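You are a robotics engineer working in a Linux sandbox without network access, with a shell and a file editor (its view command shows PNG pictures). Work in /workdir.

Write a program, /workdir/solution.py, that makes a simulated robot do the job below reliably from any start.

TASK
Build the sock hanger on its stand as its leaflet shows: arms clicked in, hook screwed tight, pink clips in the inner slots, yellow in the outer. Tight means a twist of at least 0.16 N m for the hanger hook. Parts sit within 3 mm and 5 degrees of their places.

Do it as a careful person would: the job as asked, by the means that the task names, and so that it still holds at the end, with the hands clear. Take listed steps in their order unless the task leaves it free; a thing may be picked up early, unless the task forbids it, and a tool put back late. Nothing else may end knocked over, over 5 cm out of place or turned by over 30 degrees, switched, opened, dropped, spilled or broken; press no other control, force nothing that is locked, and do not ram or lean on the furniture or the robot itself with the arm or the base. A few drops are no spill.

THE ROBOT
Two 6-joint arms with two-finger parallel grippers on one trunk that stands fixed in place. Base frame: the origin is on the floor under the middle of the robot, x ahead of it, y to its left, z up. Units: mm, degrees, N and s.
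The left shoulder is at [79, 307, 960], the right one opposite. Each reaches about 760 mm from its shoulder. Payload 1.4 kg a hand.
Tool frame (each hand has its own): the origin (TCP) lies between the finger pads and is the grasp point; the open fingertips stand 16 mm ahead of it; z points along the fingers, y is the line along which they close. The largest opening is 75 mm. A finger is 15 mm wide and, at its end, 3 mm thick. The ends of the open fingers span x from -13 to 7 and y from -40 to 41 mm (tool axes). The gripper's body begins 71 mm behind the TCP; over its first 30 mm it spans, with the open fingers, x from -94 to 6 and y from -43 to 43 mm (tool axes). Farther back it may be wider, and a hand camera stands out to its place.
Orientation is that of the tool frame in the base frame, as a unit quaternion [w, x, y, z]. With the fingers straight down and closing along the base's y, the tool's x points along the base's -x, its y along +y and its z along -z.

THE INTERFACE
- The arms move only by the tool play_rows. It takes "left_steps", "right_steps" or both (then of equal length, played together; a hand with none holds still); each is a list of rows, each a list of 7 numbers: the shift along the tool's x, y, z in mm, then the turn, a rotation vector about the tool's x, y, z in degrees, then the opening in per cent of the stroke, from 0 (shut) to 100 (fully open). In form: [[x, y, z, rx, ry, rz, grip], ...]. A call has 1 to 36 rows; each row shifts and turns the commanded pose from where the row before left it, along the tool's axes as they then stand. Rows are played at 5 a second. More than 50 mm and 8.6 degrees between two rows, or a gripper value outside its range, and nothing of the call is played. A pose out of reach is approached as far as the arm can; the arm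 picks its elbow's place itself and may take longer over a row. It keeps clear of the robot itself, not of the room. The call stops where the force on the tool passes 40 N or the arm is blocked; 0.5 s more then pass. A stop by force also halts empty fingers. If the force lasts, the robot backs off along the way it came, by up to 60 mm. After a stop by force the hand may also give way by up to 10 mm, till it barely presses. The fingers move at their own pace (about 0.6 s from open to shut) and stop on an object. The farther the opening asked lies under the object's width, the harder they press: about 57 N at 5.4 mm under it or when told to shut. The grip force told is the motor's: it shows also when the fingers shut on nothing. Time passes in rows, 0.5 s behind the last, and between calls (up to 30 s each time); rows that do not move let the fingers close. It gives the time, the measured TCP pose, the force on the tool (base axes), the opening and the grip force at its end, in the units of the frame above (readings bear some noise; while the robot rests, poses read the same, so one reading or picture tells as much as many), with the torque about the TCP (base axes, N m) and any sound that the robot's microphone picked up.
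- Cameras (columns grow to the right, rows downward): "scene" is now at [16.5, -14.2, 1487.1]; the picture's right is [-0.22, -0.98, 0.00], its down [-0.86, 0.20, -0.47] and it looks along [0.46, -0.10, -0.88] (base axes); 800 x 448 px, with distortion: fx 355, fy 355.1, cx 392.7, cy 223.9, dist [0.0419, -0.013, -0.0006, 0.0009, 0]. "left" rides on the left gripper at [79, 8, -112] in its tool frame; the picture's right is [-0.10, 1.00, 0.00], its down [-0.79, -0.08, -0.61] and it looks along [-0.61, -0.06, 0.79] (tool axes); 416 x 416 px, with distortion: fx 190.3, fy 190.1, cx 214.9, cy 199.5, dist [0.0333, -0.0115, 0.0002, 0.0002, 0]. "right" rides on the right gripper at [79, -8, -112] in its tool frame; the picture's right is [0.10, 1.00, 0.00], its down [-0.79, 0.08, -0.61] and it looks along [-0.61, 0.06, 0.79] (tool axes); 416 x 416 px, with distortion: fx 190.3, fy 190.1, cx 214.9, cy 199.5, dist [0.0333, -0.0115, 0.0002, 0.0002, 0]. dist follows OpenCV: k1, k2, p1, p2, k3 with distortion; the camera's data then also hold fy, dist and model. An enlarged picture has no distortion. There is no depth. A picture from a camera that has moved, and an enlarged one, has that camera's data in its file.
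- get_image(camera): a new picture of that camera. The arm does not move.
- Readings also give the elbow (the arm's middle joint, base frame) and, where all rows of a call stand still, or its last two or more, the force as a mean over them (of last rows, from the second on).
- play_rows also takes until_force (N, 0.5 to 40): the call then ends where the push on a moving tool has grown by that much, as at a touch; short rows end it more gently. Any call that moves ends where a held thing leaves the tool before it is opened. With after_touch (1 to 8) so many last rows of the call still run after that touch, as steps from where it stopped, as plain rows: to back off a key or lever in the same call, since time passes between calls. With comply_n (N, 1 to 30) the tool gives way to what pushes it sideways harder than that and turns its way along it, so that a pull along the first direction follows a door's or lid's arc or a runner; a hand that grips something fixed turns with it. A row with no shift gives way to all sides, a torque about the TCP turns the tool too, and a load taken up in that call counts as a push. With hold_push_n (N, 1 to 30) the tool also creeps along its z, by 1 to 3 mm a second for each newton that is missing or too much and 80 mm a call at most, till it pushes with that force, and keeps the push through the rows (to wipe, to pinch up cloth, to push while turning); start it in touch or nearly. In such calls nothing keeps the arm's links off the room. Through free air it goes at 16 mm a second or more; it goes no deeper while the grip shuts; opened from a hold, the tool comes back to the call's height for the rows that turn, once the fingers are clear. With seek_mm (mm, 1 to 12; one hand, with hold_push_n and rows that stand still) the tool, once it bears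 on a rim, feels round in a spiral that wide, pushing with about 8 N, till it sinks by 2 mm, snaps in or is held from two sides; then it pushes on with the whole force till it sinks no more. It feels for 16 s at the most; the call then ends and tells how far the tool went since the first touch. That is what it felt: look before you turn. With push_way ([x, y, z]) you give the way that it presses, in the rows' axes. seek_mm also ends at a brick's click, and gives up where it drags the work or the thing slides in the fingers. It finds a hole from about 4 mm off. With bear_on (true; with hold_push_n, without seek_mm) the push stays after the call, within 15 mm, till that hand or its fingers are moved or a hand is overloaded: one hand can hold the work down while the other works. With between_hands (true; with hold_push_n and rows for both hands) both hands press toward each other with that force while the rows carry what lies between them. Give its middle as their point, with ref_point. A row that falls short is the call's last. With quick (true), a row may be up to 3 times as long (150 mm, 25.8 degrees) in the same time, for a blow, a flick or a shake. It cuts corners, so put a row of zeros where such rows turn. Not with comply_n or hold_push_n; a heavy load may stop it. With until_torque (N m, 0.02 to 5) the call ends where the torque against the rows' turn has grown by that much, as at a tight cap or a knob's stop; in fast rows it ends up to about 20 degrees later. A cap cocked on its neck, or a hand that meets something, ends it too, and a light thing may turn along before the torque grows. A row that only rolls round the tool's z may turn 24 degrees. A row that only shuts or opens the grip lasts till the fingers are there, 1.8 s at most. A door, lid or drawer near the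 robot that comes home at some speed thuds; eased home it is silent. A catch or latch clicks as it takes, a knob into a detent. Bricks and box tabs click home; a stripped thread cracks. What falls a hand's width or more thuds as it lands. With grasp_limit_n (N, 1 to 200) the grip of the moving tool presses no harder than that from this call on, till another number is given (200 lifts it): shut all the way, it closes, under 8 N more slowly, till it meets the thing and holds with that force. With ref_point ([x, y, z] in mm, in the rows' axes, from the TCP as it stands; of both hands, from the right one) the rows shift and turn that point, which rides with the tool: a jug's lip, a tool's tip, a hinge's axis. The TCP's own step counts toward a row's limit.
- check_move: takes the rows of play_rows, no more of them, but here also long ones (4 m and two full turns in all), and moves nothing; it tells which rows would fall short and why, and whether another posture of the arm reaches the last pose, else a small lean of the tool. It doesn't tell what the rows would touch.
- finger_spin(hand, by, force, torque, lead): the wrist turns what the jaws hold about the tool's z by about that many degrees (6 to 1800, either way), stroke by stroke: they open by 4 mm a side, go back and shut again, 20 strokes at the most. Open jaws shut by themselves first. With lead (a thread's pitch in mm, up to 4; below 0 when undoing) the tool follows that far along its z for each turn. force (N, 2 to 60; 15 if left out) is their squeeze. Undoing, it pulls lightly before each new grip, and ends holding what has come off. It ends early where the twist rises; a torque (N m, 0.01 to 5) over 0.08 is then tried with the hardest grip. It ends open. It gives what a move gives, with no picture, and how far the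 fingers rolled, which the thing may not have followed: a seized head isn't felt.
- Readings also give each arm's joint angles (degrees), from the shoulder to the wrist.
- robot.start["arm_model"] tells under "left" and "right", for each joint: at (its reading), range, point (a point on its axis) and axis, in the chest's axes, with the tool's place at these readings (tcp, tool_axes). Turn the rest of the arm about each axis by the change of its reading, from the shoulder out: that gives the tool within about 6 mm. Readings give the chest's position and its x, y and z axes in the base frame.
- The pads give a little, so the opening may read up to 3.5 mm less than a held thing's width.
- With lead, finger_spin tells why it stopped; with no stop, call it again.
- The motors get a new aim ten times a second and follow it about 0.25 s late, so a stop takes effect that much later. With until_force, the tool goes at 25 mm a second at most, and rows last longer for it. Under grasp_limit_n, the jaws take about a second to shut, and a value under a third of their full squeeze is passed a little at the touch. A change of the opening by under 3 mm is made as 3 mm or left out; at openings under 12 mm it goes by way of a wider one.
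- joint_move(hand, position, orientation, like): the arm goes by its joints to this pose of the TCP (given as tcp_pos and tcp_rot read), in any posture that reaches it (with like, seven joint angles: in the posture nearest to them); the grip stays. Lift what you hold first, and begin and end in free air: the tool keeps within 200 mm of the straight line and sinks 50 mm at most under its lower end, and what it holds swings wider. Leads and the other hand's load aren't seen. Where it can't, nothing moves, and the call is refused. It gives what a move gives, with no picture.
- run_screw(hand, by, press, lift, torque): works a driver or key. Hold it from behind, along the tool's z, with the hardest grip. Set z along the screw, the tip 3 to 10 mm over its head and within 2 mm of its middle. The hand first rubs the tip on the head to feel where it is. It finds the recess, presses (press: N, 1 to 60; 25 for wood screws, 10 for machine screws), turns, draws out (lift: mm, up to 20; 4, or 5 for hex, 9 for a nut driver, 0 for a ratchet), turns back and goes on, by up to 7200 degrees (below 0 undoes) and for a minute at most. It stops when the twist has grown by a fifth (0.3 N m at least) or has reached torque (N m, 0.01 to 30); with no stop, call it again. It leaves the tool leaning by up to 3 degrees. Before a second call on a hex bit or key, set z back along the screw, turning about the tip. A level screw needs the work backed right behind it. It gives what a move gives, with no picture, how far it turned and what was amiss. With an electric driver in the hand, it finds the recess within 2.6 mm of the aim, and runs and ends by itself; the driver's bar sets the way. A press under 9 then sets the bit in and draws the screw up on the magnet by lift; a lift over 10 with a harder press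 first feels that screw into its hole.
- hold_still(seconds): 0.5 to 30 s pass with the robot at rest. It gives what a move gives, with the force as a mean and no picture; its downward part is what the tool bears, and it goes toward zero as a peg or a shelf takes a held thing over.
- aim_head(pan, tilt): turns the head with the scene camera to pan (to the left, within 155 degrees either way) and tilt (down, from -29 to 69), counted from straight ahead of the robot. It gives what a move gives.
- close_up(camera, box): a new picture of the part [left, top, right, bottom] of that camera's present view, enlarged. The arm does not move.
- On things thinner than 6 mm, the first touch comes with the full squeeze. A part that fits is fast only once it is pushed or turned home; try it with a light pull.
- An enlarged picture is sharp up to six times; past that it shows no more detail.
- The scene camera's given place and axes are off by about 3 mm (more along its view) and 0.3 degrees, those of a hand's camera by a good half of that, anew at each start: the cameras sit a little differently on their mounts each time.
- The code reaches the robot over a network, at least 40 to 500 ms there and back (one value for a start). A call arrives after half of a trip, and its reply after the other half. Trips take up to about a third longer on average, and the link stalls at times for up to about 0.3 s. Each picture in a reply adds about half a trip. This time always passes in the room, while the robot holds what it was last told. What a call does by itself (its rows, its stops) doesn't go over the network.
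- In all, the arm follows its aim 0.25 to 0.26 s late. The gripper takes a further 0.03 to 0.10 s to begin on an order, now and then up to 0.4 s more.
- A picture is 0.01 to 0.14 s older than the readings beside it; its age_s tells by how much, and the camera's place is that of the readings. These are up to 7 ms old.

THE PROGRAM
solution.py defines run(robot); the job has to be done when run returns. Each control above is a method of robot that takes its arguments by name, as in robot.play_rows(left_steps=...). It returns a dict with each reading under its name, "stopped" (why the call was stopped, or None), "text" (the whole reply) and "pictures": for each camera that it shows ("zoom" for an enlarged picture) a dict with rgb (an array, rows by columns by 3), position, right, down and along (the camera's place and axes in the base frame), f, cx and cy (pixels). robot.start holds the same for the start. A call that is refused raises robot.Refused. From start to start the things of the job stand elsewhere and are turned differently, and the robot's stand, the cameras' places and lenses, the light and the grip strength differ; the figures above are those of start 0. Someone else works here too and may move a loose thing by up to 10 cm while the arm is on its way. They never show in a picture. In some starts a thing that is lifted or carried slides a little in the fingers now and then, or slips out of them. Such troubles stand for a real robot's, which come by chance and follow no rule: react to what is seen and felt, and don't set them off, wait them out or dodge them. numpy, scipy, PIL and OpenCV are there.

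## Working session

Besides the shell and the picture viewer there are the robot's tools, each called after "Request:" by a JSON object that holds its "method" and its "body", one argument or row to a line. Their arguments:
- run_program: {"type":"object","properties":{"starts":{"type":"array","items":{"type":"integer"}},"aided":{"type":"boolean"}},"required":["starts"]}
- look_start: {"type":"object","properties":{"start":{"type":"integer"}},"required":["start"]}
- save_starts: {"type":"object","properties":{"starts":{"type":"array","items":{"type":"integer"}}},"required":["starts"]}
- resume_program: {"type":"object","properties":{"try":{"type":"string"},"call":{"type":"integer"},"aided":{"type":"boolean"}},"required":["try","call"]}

Start 0 reads:
clock: 0.0
left_tcp_pos: [292.6, 409.2, 1008.8]
left_tcp_rot: [-0.003, -0.002, 1.0, 0.003]
left_wrist_force: [0.9, -0.2, 0.1]
left_ft_torque: [0.01, 0.0, 0.01]
left_opening: 75.2
left_finger_force: 0.0
left_joint angles: [-21.4, 5.9, 0.0, 91.8, 82.4, 90.4, -21.2]
left_elbow: [103.7, 316.9, 1222.9]
right_tcp_pos: [216.6, -507.0, 1009.7]
right_tcp_rot: [-0.002, 0.003, 1.0, -0.004]
right_wrist_force: [0.5, -0.9, 0.1]
right_ft_torque: [-0.01, 0.02, -0.02]
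right_opening: 75.2
right_finger_force: 0.1
right_joint angles: [-45.6, 3.6, 0.0, 94.1, 82.0, 90.5, -45.3]
right_elbow: [86.0, -325.9, 1223.3]
chest position: [0.0, 0.1, 960.0]
chest axes: [[1.0, -0.0004, 0.0], [0.0004, 1.0, 0.0], [0.0, 0.0, 1.0]]
head pan, tilt: [-12.8, 62.1]
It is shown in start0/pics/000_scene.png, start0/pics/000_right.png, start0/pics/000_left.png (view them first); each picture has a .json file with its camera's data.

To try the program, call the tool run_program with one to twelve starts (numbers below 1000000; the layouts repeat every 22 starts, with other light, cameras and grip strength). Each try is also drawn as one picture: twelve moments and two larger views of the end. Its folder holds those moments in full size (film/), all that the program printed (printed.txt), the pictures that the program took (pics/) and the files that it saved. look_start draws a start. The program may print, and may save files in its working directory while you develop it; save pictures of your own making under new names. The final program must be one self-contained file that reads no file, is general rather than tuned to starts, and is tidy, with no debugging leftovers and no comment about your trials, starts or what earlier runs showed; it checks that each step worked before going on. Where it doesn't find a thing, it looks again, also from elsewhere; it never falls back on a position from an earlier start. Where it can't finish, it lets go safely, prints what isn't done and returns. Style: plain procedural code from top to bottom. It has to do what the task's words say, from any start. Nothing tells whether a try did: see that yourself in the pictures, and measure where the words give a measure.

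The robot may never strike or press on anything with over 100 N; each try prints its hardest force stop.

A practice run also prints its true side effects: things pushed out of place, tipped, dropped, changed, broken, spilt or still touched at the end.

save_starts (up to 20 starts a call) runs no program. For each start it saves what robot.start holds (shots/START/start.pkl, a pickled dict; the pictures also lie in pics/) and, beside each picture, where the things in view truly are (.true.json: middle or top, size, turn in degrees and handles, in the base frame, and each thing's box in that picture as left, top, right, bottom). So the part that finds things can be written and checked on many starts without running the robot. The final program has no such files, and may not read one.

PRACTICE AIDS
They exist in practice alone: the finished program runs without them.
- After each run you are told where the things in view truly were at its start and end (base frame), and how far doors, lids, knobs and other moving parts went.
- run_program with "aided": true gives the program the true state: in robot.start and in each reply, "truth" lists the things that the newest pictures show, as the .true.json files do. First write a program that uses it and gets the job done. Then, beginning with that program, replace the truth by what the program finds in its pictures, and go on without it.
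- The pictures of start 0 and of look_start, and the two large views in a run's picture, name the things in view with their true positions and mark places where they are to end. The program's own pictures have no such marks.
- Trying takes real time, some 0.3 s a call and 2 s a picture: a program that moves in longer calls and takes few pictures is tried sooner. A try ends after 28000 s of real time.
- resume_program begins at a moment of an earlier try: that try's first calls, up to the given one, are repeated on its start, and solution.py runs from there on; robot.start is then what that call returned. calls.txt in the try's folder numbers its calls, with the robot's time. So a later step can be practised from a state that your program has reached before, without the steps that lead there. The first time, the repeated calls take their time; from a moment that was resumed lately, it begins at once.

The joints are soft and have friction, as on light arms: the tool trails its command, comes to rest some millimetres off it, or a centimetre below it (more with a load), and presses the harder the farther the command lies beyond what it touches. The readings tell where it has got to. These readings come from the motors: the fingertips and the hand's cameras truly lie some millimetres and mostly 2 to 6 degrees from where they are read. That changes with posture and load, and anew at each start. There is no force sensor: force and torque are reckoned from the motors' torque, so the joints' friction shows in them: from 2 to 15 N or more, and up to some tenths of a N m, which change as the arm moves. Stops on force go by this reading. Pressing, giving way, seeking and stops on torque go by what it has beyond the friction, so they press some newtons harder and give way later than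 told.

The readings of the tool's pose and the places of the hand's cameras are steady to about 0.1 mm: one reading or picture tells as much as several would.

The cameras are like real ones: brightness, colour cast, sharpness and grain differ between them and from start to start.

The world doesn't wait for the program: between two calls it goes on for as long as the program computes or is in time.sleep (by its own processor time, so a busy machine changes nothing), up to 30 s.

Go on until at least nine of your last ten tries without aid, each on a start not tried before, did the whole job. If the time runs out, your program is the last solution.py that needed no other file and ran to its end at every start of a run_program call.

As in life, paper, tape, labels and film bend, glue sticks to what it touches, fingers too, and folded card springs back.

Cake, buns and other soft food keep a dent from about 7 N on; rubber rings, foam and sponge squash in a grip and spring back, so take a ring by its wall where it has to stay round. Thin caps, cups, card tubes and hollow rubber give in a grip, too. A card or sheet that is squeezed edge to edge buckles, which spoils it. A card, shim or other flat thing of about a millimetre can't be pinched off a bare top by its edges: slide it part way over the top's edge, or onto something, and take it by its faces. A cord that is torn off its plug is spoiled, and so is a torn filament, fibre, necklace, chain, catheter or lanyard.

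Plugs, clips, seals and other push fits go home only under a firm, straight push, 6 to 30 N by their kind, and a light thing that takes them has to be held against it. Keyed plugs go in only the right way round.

```bash
cd /workdir; ls -laR . | head -50; cat start0/pics/*.json; nproc; free -g; python3 --version
```

```text
.:
total 16
drwxr-xr-x  4 agent agent 4096 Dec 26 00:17 .
drwxr-xr-x 22 root  root  4096 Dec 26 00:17 ..
drwxr-xr-x  2 agent agent 4096 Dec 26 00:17 pics
drwxr-xr-x  3 agent agent 4096 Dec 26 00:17 start0

./pics:
total 8
drwxr-xr-x 2 agent agent 4096 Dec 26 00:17 .
drwxr-xr-x 4 agent agent 4096 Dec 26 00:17 ..

./start0:
total 12
drwxr-xr-x 3 agent agent 4096 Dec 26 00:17 .
drwxr-xr-x 4 agent agent 4096 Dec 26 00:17 ..
drwxr-xr-x 2 agent agent 4096 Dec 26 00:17 pics

./start0/pics:
total 1048
drwxr-xr-x 2 agent agent   4096 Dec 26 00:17 .
drwxr-xr-x 3 agent agent   4096 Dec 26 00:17 ..
-rw-r--r-- 1 agent agent    275 Jan  1  1970 000_left.json
-rw-r--r-- 1 agent agent 269497 Jan  1  1970 000_left.png
-rw-r--r-- 1 agent agent    276 Jan  1  1970 000_right.json
-rw-r--r-- 1 agent agent 252378 Jan  1  1970 000_right.png
-rw-r--r-- 1 agent agent    273 Jan  1  1970 000_scene.json
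-rw-r--r-- 1 agent agent 528126 Jan  1  1970 000_scene.png
{"position": [214.1, 415.8, 1122.2], "right": [0.0919, 0.9957, 0.0053], "down": [0.7916, -0.0764, 0.6062], "along": [0.6041, -0.0515, -0.7952], "f": 190.3, "cx": 214.9, "cy": 199.5, "fy": 190.1, "dist": [0.0333, -0.0115, 0.0002, 0.0002, 0], "model": "radial", "age_s": 0.022}{"position": [137.7, -513.3, 1122.3], "right": [-0.0942, 0.9955, -0.0081], "down": [0.7893, 0.0796, 0.6087], "along": [0.6067, 0.0509, -0.7933], "f": 190.3, "cx": 214.9, "cy": 199.5, "fy": 190.1, "dist": [0.0333, -0.0115, 0.0002, 0.0002, 0], "model": "radial", "age_s": 0.048}{"position": [16.5, -14.2, 1487.1], "right": [-0.2212, -0.9752, 0.0], "down": [-0.8621, 0.1955, -0.4674], "along": [0.4558, -0.1034, -0.884], "f": 355.0, "cx": 392.7, "cy": 223.9, "fy": 355.1, "dist": [0.0419, -0.013, -0.0006, 0.0009, 0], "model": "radial", "age_s": 0.038}2
               total        used        free      shared  buff/cache   available
Mem:               3           0           3           0           0           3
Swap:              0           0           0
Python 3.13.15
```

View /workdir/start0/pics/000_scene.png

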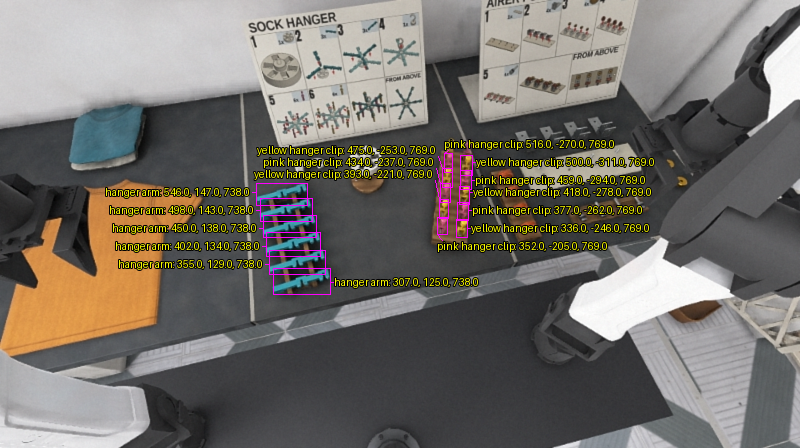

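View /workdir/start0/pics/000_right.png

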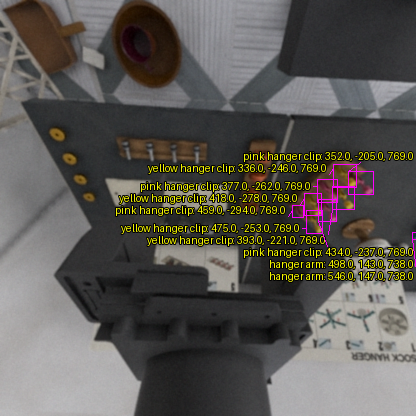

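View /workdir/start0/pics/000_left.png

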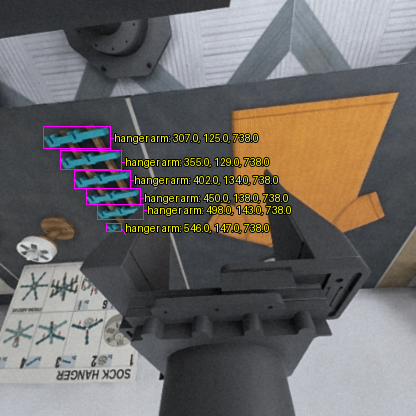

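Request:
{"method": "save_starts", "body": {
  "starts": [0,1,2,3,4,5,6,7,8,9,10]
}}

```text
shots/0: start.pkl, pics/000_scene.true.json, pics/000_right.true.json, pics/000_left.true.json
shots/1: start.pkl, pics/000_scene.true.json, pics/000_right.true.json, pics/000_left.true.json
shots/2: start.pkl, pics/000_scene.true.json, pics/000_right.true.json, pics/000_left.true.json
shots/3: start.pkl, pics/000_scene.true.json, pics/000_right.true.json, pics/000_left.true.json
shots/4: start.pkl, pics/000_scene.true.json, pics/000_right.true.json, pics/000_left.true.json
shots/5: start.pkl, pics/000_scene.true.json, pics/000_right.true.json, pics/000_left.true.json
shots/6: start.pkl, pics/000_scene.true.json, pics/000_right.true.json, pics/000_left.true.json
shots/7: start.pkl, pics/000_scene.true.json, pics/000_right.true.json, pics/000_left.true.json
shots/8: start.pkl, pics/000_scene.true.json, pics/000_right.true.json, pics/000_left.true.json
shots/9: start.pkl, pics/000_scene.true.json, pics/000_right.true.json, pics/000_left.true.json
shots/10: start.pkl, pics/000_scene.true.json, pics/000_right.true.json, pics/000_left.true.json
```

Request:
{"method": "look_start", "body": {
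  "start": 1
}}

```text
clock: 0.0
left_tcp_pos: [294.6, 157.2, 1010.2]
left_tcp_rot: [-0.001, 0.003, 1.0, -0.002]
left_wrist_force: [-0.7, -0.3, 0.7]
left_ft_torque: [-0.02, -0.02, 0.01]
left_opening: 75.0
left_finger_force: 0.0
left_joint angles: [27.1, 9.3, 0.0, 87.7, 83.0, 89.8, 26.8]
left_elbow: [116.0, 271.9, 1221.0]
right_tcp_pos: [262.2, -456.0, 1009.0]
right_tcp_rot: [0.001, 0.002, 1.0, -0.004]
right_wrist_force: [0.0, -0.7, -0.3]
right_ft_torque: [-0.03, -0.02, -0.02]
right_opening: 75.0
right_finger_force: 0.1
right_joint angles: [-32.2, 4.2, 0.0, 93.7, 81.8, 90.4, -31.9]
right_elbow: [92.9, -321.1, 1222.9]
chest position: [0.1, 0.0, 959.9]
chest axes: [[1.0, 0.0, 0.0], [0.0, 1.0, 0.0], [0.0, 0.0, 1.0]]
head pan, tilt: [32.6, 68.8]
pictures: runs/002_start1/pics/000_scene.png, runs/002_start1/pics/000_right.png, runs/002_start1/pics/000_left.png
```

```bash
cd /workdir; cat shots/0/pics/000_scene.true.json; echo; cat shots/0/pics/000_left.true.json | head -c 1500; echo; python3 -c "
import pickle
d=pickle.load(open('shots/0/start.pkl','rb'))
for k,v in d.items():
    if k=='pictures':
        for c,p in v.items(): print(c,{a:(b if a!='rgb' else b.shape) for a,b in p.items()})
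    else: print(k,repr(v))
"; pip list 2>/dev/null
```

```text
{"time_s": 0.0, "things": [{"name": "hanger arm", "centre": [307.0, 125.0, 738.0], "size": [121.0, 21.0, 21.0], "yaw": -85.0, "tilt": 0, "foot_top_z": [728.0, 748.0], "box": [273, 268, 330, 294]}, {"name": "pink hanger clip", "centre": [352.0, -205.0, 769.0], "size": [18.0, 13.0, 88.0], "yaw": -112.0, "tilt": 0, "foot_top_z": [725.0, 813.0], "box": [437, 217, 447, 234]}, {"name": "yellow hanger clip", "centre": [336.0, -246.0, 769.0], "size": [18.0, 13.0, 88.0], "yaw": -112.0, "tilt": 0, "foot_top_z": [725.0, 813.0], "box": [456, 219, 467, 237]}, {"name": "hanger arm", "centre": [355.0, 129.0, 738.0], "size": [121.0, 21.0, 21.0], "yaw": -85.0, "tilt": 0, "foot_top_z": [728.0, 748.0], "box": [269, 250, 325, 274]}, {"name": "pink hanger clip", "centre": [377.0, -262.0, 769.0], "size": [18.0, 13.0, 88.0], "yaw": -112.0, "tilt": 0, "foot_top_z": [725.0, 813.0], "box": [457, 202, 468, 220]}, {"name": "yellow hanger clip", "centre": [393.0, -221.0, 769.0], "size": [18.0, 13.0, 88.0], "yaw": -112.0, "tilt": 0, "foot_top_z": [725.0, 813.0], "box": [439, 199, 448, 218]}, {"name": "hanger arm", "centre": [402.0, 134.0, 738.0], "size": [121.0, 21.0, 21.0], "yaw": -85.0, "tilt": 0, "foot_top_z": [728.0, 748.0], "box": [266, 232, 320, 256]}, {"name": "pink hanger clip", "centre": [434.0, -237.0, 769.0], "size": [18.0, 13.0, 88.0], "yaw": -112.0, "tilt": 0, "foot_top_z": [725.0, 813.0], "box": [440, 183, 450, 202]}, {"name": "yellow hanger clip", "centre": [418.0, -278.0, 769.0], "size": [18.0, 13.0, 88.0], "yaw": -112.0, "tilt": 0, "foot_top_z": [725.0, 813.0], "box": [459, 186, 469, 204]}, {"name": "hanger arm", "centre": [450.0, 138.0, 738.0], "size": [121.0, 21.0, 21.0], "yaw": -85.0, "tilt": 0, "foot_top_z": [728.0,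 748.0], "box": [263, 215, 316, 237]}, {"name": "pink hanger clip", "centre": [459.0, -294.0, 769.0], "size": [18.0, 13.0, 88.0], "yaw": -112.0, "tilt": 0, "foot_top_z": [725.0, 813.0], "box": [460, 170, 471, 189]}, {"name": "yellow hanger clip", "centre": [475.0, -253.0, 769.0], "size": [18.0, 13.0, 88.0], "yaw": -112.0, "tilt": 0, "foot_top_z": [725.0, 813.0], "box": [442, 168, 452, 187]}, {"name": "hanger arm", "centre": [498.0, 143.0, 738.0], "size": [121.0, 21.0, 21.0], "yaw": -85.0, "tilt": 0, "foot_top_z": [728.0, 748.0], "box": [260, 198, 312, 221]}, {"name": "pink hanger clip", "centre": [516.0, -270.0, 769.0], "size": [18.0, 13.0, 88.0], "yaw": -112.0, "tilt": 0, "foot_top_z": [725.0, 813.0], "box": [444, 153, 452, 172]}, {"name": "yellow hanger clip", "centre": [500.0, -311.0, 769.0], "size": [18.0, 13.0, 88.0], "yaw": -112.0, "tilt": 0, "foot_top_z": [725.0, 813.0], "box": [460, 155, 472, 175]}, {"name": "hanger arm", "centre": [546.0, 147.0, 738.0], "size": [121.0, 21.0, 21.0], "yaw": -85.0, "tilt": 0, "foot_top_z": [728.0, 748.0], "box": [256, 183, 307, 205]}]}
{"time_s": 0.0, "things": [{"name": "hanger arm", "centre": [307.0, 125.0, 738.0], "size": [121.0, 21.0, 21.0], "yaw": -85.0, "tilt": 0, "foot_top_z": [728.0, 748.0], "box": [43, 126, 110, 148]}, {"name": "pink hanger clip", "centre": [352.0, -205.0, 769.0], "size": [18.0, 13.0, 88.0], "yaw": -112.0, "tilt": 0, "foot_top_z": [725.0, 813.0]}, {"name": "yellow hanger clip", "centre": [336.0, -246.0, 769.0], "size": [18.0, 13.0, 88.0], "yaw": -112.0, "tilt": 0, "foot_top_z": [725.0, 813.0]}, {"name": "hanger arm", "centre": [355.0, 129.0, 738.0], "size": [121.0, 21.0, 21.0], "yaw": -85.0, "tilt": 0, "foot_top_z": [728.0, 748.0], "box": [60, 150, 121, 169]}, {"name": "pink hanger clip", "centre": [377.0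, -262.0, 769.0], "size": [18.0, 13.0, 88.0], "yaw": -112.0, "tilt": 0, "foot_top_z": [725.0, 813.0]}, {"name": "yellow hanger clip", "centre": [393.0, -221.0, 769.0], "size": [18.0, 13.0, 88.0], "yaw": -112.0, "tilt": 0, "foot_top_z": [725.0, 813.0]}, {"name": "hanger arm", "centre": [402.0, 134.0, 738.0], "size": [121.0, 21.0, 21.0], "yaw": -85.0, "tilt": 0, "foot_top_z": [728.0, 748.0], "box": [74, 170, 130, 188]}, {"name": "pink hanger clip", "centre": [434.0, -237.0, 769.0], "size": [18.0, 13.0, 88.0], "yaw": -112.0, "tilt": 0, "foot_top_z": [725.0, 813.0]}, {"name": "yellow hanger clip", "centre": [418.0, -278.0, 769.0], "size": [18.0, 13.0, 88.0], "yaw": -112.0, "tilt": 0, "foot_top_z": [725.0, 813.0]}, {"name": "hanger arm", "centre": [450.0, 138.0, 738.0], "size": [121.0, 
stopped None
text 'clock: 0.0\nleft_tcp_pos: [292.6, 409.2, 1008.8]\nleft_tcp_rot: [-0.003, -0.002, 1.0, 0.003]\nleft_wrist_force: [0.9, -0.2, 0.1]\nleft_ft_torque: [0.01, 0.0, 0.01]\nleft_opening: 75.2\nleft_finger_force: 0.0\nleft_joint angles: [-21.4, 5.9, 0.0, 91.8, 82.4, 90.4, -21.2]\nleft_elbow: [103.7, 316.9, 1222.9]\nright_tcp_pos: [216.6, -507.0, 1009.7]\nright_tcp_rot: [-0.002, 0.003, 1.0, -0.004]\nright_wrist_force: [0.5, -0.9, 0.1]\nright_ft_torque: [-0.01, 0.02, -0.02]\nright_opening: 75.2\nright_finger_force: 0.1\nright_joint angles: [-45.6, 3.6, 0.0, 94.1, 82.0, 90.5, -45.3]\nright_elbow: [86.0, -325.9, 1223.3]\nchest position: [0.0, 0.1, 960.0]\nchest axes: [[1.0, -0.0004, 0.0], [0.0004, 1.0, 0.0], [0.0, 0.0, 1.0]]\nhead pan, tilt: [-12.8, 62.1]'
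clock 0.0
left_tcp_pos [292.6, 409.2, 1008.8]
left_tcp_rot [-0.003, -0.002, 1.0, 0.003]
left_wrist_force [0.9, -0.2, 0.1]
left_ft_torque [0.01, 0.0, 0.01]
left_opening 75.2
left_finger_force 0.0
left_joint angles [-21.4, 5.9, 0.0, 91.8, 82.4, 90.4, -21.2]
left_elbow [103.7, 316.9, 1222.9]
right_tcp_pos [216.6, -507.0, 1009.7]
right_tcp_rot [-0.002, 0.003, 1.0, -0.004]
right_wrist_force [0.5, -0.9, 0.1]
right_ft_torque [-0.01, 0.02, -0.02]
right_opening 75.2
right_finger_force 0.1
right_joint angles [-45.6, 3.6, 0.0, 94.1, 82.0, 90.5, -45.3]
right_elbow [86.0, -325.9, 1223.3]
chest position [0.0, 0.1, 960.0]
chest axes [[1.0, -0.0004, 0.0], [0.0004, 1.0, 0.0], [0.0, 0.0, 1.0]]
head pan, tilt [-12.8, 62.1]
scene {'position': array([  16.5,  -14.2, 1487.1]), 'right': array([-0.2212, -0.9752,  0.    ]), 'down': array([-0.8621,  0.1955, -0.4674]), 'along': array([ 0.4558, -0.1034, -0.884 ]), 'f': 355.0, 'cx': 392.7, 'cy': 223.9, 'fy': 355.1, 'dist': array([ 0.0419, -0.013 , -0.0006,  0.0009,  0.    ]), 'model': 'radial', 'age_s': 0.038, 'rgb': (448, 800, 3)}
right {'position': array([ 137.7, -513.3, 1122.3]), 'right': array([-0.0942,  0.9955, -0.0081]), 'down': array([0.7893, 0.0796, 0.6087]), 'along': array([ 0.6067,  0.0509, -0.7933]), 'f': 190.3, 'cx': 214.9, 'cy': 199.5, 'fy': 190.1, 'dist': array([ 0.0333, -0.0115,  0.0002,  0.0002,  0.    ]), 'model': 'radial', 'age_s': 0.048, 'rgb': (416, 416, 3)}
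left {'position': array([ 214.1,  415.8, 1122.2]), 'right': array([0.0919, 0.9957, 0.0053]), 'down': array([ 0.7916, -0.0764,  0.6062]), 'along': array([ 0.6041, -0.0515, -0.7952]), 'f': 190.3, 'cx': 214.9, 'cy': 199.5, 'fy': 190.1, 'dist': array([ 0.0333, -0.0115,  0.0002,  0.0002,  0.    ]), 'model': 'radial', 'age_s': 0.022, 'rgb': (416, 416, 3)}
arm_model {'left': {'at': [-21.38, 5.93, 0.0, 91.84, 82.43, 90.44, -21.18], 'range': [[-148.0, 173.0], [-88.0, 118.0], [0.0, 0.0], [2.0, 175.0], [-88.0, 88.0], [2.0, 178.0], [-118.0, 118.0]], 'point': [[60.0, 300.0, -40.9], [78.6, 307.3, 0.0], [78.6, 307.3, 0.0], [104.0, 317.2, 262.6], [337.6, 408.6, 288.9], [374.2, 423.0, 214.8], [337.2, 408.8, 179.6]], 'axis': [[0.0, 0.0, -1.0], [-0.3645, 0.9312, 0.0], [0.0, 0.0, 0.0], [-0.3645, 0.9312, 0.0], [-0.3645, 0.9312, 0.0], [0.9312, 0.3645, -0.0034], [0.006, -0.006, 1.0]], 'slides': [False, False, False, False, False, False, False], 'tcp': [292.4, 409.4, 48.9], 'tool_axes': [[-1.0, -0.0035, 0.0059], [-0.0034, 1.0, 0.006], [-0.006, 0.006, -1.0]]}, 'right': {'at': [-45.6, 3.65, 0.0, 94.09, 82.03, 90.46, -45.27], 'range': [[-148.0, 173.0], [-88.0, 118.0], [0.0, 0.0], [2.0, 175.0], [-88.0, 88.0], [2.0, 178.0], [-118.0, 118.0]], 'point': [[60.0, -300.0, -40.9], [74.0, -314.3, 0.0], [74.0, -314.3, 0.0], [85.8, -326.3, 263.5], [261.3, -505.5, 289.9], [289.1, -533.9, 216.1], [261.4, -506.0, 180.6]], 'axis': [[0.0, 0.0, 1.0], [0.7144, 0.6997, 0.0], [0.0, 0.0, 0.0], [0.7144, 0.6997, 0.0], [0.7144, 0.6997, 0.0], [-0.6997, 0.7144, -0.0041], [-0.0029, -0.0085, -1.0]], 'slides': [False, False, False, False, False, False, False], 'tcp': [217.0, -506.9, 49.8], 'tool_axes': [[-1.0, 0.0058, 0.0028], [0.0057, 0.9999, -0.0085], [-0.0029, -0.0085, -1.0]]}}
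```

View /workdir/runs/002_start1/pics/000_scene.png

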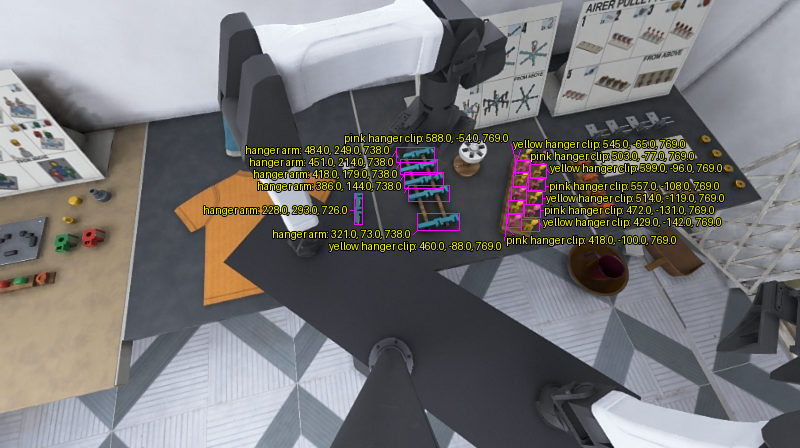

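View /workdir/shots/0/pics/000_scene.png

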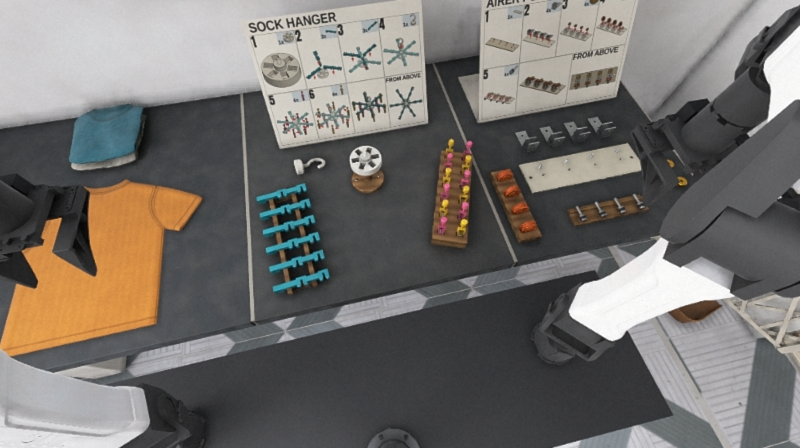

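Request:
{"method": "save_starts", "body": {
  "starts": [11,12,13,14,15,16,17,18,19,20,21]
}}

```text
shots/11: start.pkl, pics/000_scene.true.json, pics/000_right.true.json, pics/000_left.true.json
shots/12: start.pkl, pics/000_scene.true.json, pics/000_right.true.json, pics/000_left.true.json
shots/13: start.pkl, pics/000_scene.true.json, pics/000_right.true.json, pics/000_left.true.json
shots/14: start.pkl, pics/000_scene.true.json, pics/000_right.true.json, pics/000_left.true.json
shots/15: start.pkl, pics/000_scene.true.json, pics/000_right.true.json, pics/000_left.true.json
shots/16: start.pkl, pics/000_scene.true.json, pics/000_right.true.json, pics/000_left.true.json
shots/17: start.pkl, pics/000_scene.true.json, pics/000_right.true.json, pics/000_left.true.json
shots/18: start.pkl, pics/000_scene.true.json, pics/000_right.true.json, pics/000_left.true.json
shots/19: start.pkl, pics/000_scene.true.json, pics/000_right.true.json, pics/000_left.true.json
shots/20: start.pkl, pics/000_scene.true.json, pics/000_right.true.json, pics/000_left.true.json
shots/21: start.pkl, pics/000_scene.true.json, pics/000_right.true.json, pics/000_left.true.json
```

```bash
cd /workdir; cat > solution.py <<'EOF'
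import numpy as np
from PIL import Image
def run(robot):
    print(robot.start.get('truth'))
    for i,b in enumerate([[245,0,435,150],[250,25,345,95],[335,10,430,80],[260,80,355,150],[340,65,435,135],[335,135,400,200],[280,140,345,190],[245,175,345,300],[420,130,490,255]]):
        r=robot.close_up(camera='scene',box=b)
        p=r['pictures']['zoom']
        print({k:v for k,v in p.items() if k!='rgb'},p['rgb'].shape, r['text'])
EOF
```

```text
(no output)
```

Request:
{"method": "run_program", "body": {
  "starts": [0],
  "aided": true
}}

```text
start 0: the program ran to its end; ended at 1 s after 9 calls; force stops 0; side effects: none; picture: runs/004_start0/film.png
truly, at the start (base frame, mm): hanger arm middle [307.0, 125.0, 738.0], turned -85.0 degrees; pink hanger clip middle [352.0, -205.0, 769.0], turned -112.0 degrees; yellow hanger clip middle [336.0, -246.0, 769.0], turned -112.0 degrees; hanger arm middle [355.0, 129.0, 738.0], turned -85.0 degrees; pink hanger clip middle [377.0, -262.0, 769.0], turned -112.0 degrees; yellow hanger clip middle [393.0, -221.0, 769.0], turned -112.0 degrees; hanger arm middle [402.0, 134.0, 738.0], turned -85.0 degrees; pink hanger clip middle [434.0, -237.0, 769.0], turned -112.0 degrees; yellow hanger clip middle [418.0, -278.0, 769.0], turned -112.0 degrees; hanger arm middle [450.0, 138.0, 738.0], turned -85.0 degrees; pink hanger clip middle [459.0, -294.0, 769.0], turned -112.0 degrees; yellow hanger clip middle [475.0, -253.0, 769.0], turned -112.0 degrees; hanger arm middle [498.0, 143.0, 738.0], turned -85.0 degrees; pink hanger clip middle [516.0, -270.0, 769.0], turned -112.0 degrees; yellow hanger clip middle [500.0, -311.0, 769.0], turned -112.0 degrees; hanger arm middle [546.0, 147.0, 738.0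], turned -85.0 degrees
truly, at the end (base frame, mm): hanger arm middle [307.0, 125.0, 738.0], turned -85.0 degrees; pink hanger clip middle [352.0, -205.0, 769.0], turned -112.0 degrees; yellow hanger clip middle [336.0, -246.0, 769.0], turned -112.0 degrees; hanger arm middle [355.0, 129.0, 738.0], turned -85.0 degrees; pink hanger clip middle [377.0, -262.0, 769.0], turned -112.0 degrees; yellow hanger clip middle [393.0, -221.0, 769.0], turned -112.0 degrees; hanger arm middle [402.0, 134.0, 738.0], turned -85.0 degrees; pink hanger clip middle [434.0, -237.0, 769.0], turned -112.0 degrees; yellow hanger clip middle [418.0, -278.0, 769.0], turned -112.0 degrees; hanger arm middle [450.0, 138.0, 738.0], turned -85.0 degrees; pink hanger clip middle [459.0, -294.0, 769.0], turned -112.0 degrees; yellow hanger clip middle [475.0, -253.0, 769.0], turned -112.0 degrees; hanger arm middle [498.0, 143.0, 738.0], turned -85.0 degrees; pink hanger clip middle [516.0, -270.0, 769.0], turned -112.0 degrees; yellow hanger clip middle [500.0, -311.0, 769.0], turned -112.0 degrees; hanger arm middle [546.0, 147.0, 738.0], turned -85.0 degrees
-0.1032, -0.884 ]), 'f': 1080.8, 'cx': 558.9, 'cy': 670.8, 'age_s': 0.021} (448, 800, 3) 3.04 times; it has an f, cx and cy of its own
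{'position': array([  16.5,  -14.2, 1487.1]), 'right': array([-0.2207, -0.9753,  0.    ]), 'down': array([-0.8622,  0.1951, -0.4674]), 'along': array([ 0.4559, -0.1032, -0.884 ]), 'f': 2309.7, 'cx': 1013.1, 'cy': 1276.8, 'age_s': 0.021} (448, 800, 3) 6.51 times; it has an f, cx and cy of its own
{'position': array([  16.5,  -14.2, 1487.1]), 'right': array([-0.2207, -0.9753,  0.    ]), 'down': array([-0.8622,  0.1951, -0.4674]), 'along': array([ 0.4559, -0.1032, -0.884 ]), 'f': 2333.9, 'cx': 466.9, 'cy': 1386.1, 'age_s': 0.044} (448, 800, 3) 6.57 times; it has an f, cx and cy of its own
{'position': array([  16.5,  -14.2, 1487.1]), 'right': array([-0.2207, -0.9753,  0.    ]), 'down': array([-0.8622,  0.1951, -0.4674]), 'along': array([ 0.4559, -0.1032, -0.884 ]), 'f': 2291.2, 'cx': 946.5, 'cy': 921.5, 'age_s': 0.043} (448, 800, 3) 6.45 times; it has an f, cx and cy of its own
{'position': array([  16.5,  -14.2, 1487.1]), 'right': array([-0.2207, -0.9753,  0.    ]), 'down': array([-0.8622,  0.1951, -0.4674]), 'along': array([ 0.4559, -0.1032, -0.884 ]), 'f': 2304.4, 'cx': 433.7, 'cy': 1022.5, 'age_s': 0.033} (448, 800, 3) 6.49 times; it has an f, cx and cy of its own
{'position': array([  16.5,  -14.2, 1487.1]), 'right': array([-0.2208, -0.9753,  0.    ]), 'down': array([-0.8622,  0.1952, -0.4674]), 'along': array([ 0.4559, -0.1032, -0.884 ]), 'f': 2456.9, 'cx': 574.2, 'cy': 613.2, 'age_s': 0.032} (448, 800, 3) 6.92 times; it has an f, cx and cy of its own
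{'position': array([  16.5,  -14.2, 1487.1]), 'right': array([-0.2208, -0.9753,  0.    ]), 'down': array([-0.8622,  0.1952, -0.4674]), 'along': array([ 0.4559, -0.1032, -0.884 ]), 'f': 3187.3, 'cx': 1117.5, 'cy': 750.6, 'age_s': 0.032} (448, 800, 3) 8.98 times; it has an f, cx and cy of its own
{'position': array([  16.5,  -14.2, 1487.1]), 'right': array([-0.2208, -0.9753,  0.    ]), 'down': array([-0.8622,  0.1952, -0.4674]), 'along': array([ 0.4559, -0.1032, -0.884 ]), 'f': 1275.4, 'cx': 749.2, 'cy': 175.2, 'age_s': 0.022} (448, 800, 3) 3.59 times; it has an f, cx and cy of its own
{'position': array([  16.5,  -14.2, 1487.1]), 'right': array([-0.2208, -0.9753,  0.    ]), 'down': array([-0.8622,  0.1952, -0.4674]), 'along': array([ 0.4559, -0.1032, -0.884 ]), 'f': 1276.2, 'cx': 176.8, 'cy': 336.1, 'age_s': 0.021} (448, 800, 3) 3.59 times; it has an f, cx and cy of its own
```

```bash
cd /workdir; ls runs/004_start0 runs/004_start0/pics; cat runs/004_start0/calls.txt; python3 -c "
from PIL import Image
import glob
fs=sorted(glob.glob('runs/004_start0/pics/*zoom*.png'))
print(fs)
ims=[Image.open(f) for f in fs]
def mont(ims,n,name):
    w,h=ims[0].size
    m=Image.new('RGB',(w*n,h*((len(ims)+n-1)//n)))
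    for i,im in enumerate(ims): m.paste(im,((i%n)*w,(i//n)*h))
    m.save(name)
mont(ims[1:5],2,'/tmp/a.png'); mont(ims[5:9],2,'/tmp/b.png')
"
```

```text
runs/004_start0:
calls.txt
film
film.png
pics
printed.txt
solution.py

runs/004_start0/pics:
000_left.json
000_left.png
000_right.json
000_right.png
000_scene.json
000_scene.png
001_zoom.json
001_zoom.png
002_zoom.json
002_zoom.png
003_zoom.json
003_zoom.png
004_zoom.json
004_zoom.png
005_zoom.json
005_zoom.png
006_zoom.json
006_zoom.png
007_zoom.json
007_zoom.png
008_zoom.json
008_zoom.png
009_zoom.json
009_zoom.png
1 0.1 s close_up
2 0.1 s close_up
3 0.2 s close_up
4 0.3 s close_up
5 0.4 s close_up
6 0.5 s close_up
7 0.6 s close_up
8 0.7 s close_up
9 0.8 s close_up
['runs/004_start0/pics/001_zoom.png', 'runs/004_start0/pics/002_zoom.png', 'runs/004_start0/pics/003_zoom.png', 'runs/004_start0/pics/004_zoom.png', 'runs/004_start0/pics/005_zoom.png', 'runs/004_start0/pics/006_zoom.png', 'runs/004_start0/pics/007_zoom.png', 'runs/004_start0/pics/008_zoom.png', 'runs/004_start0/pics/009_zoom.png']
```

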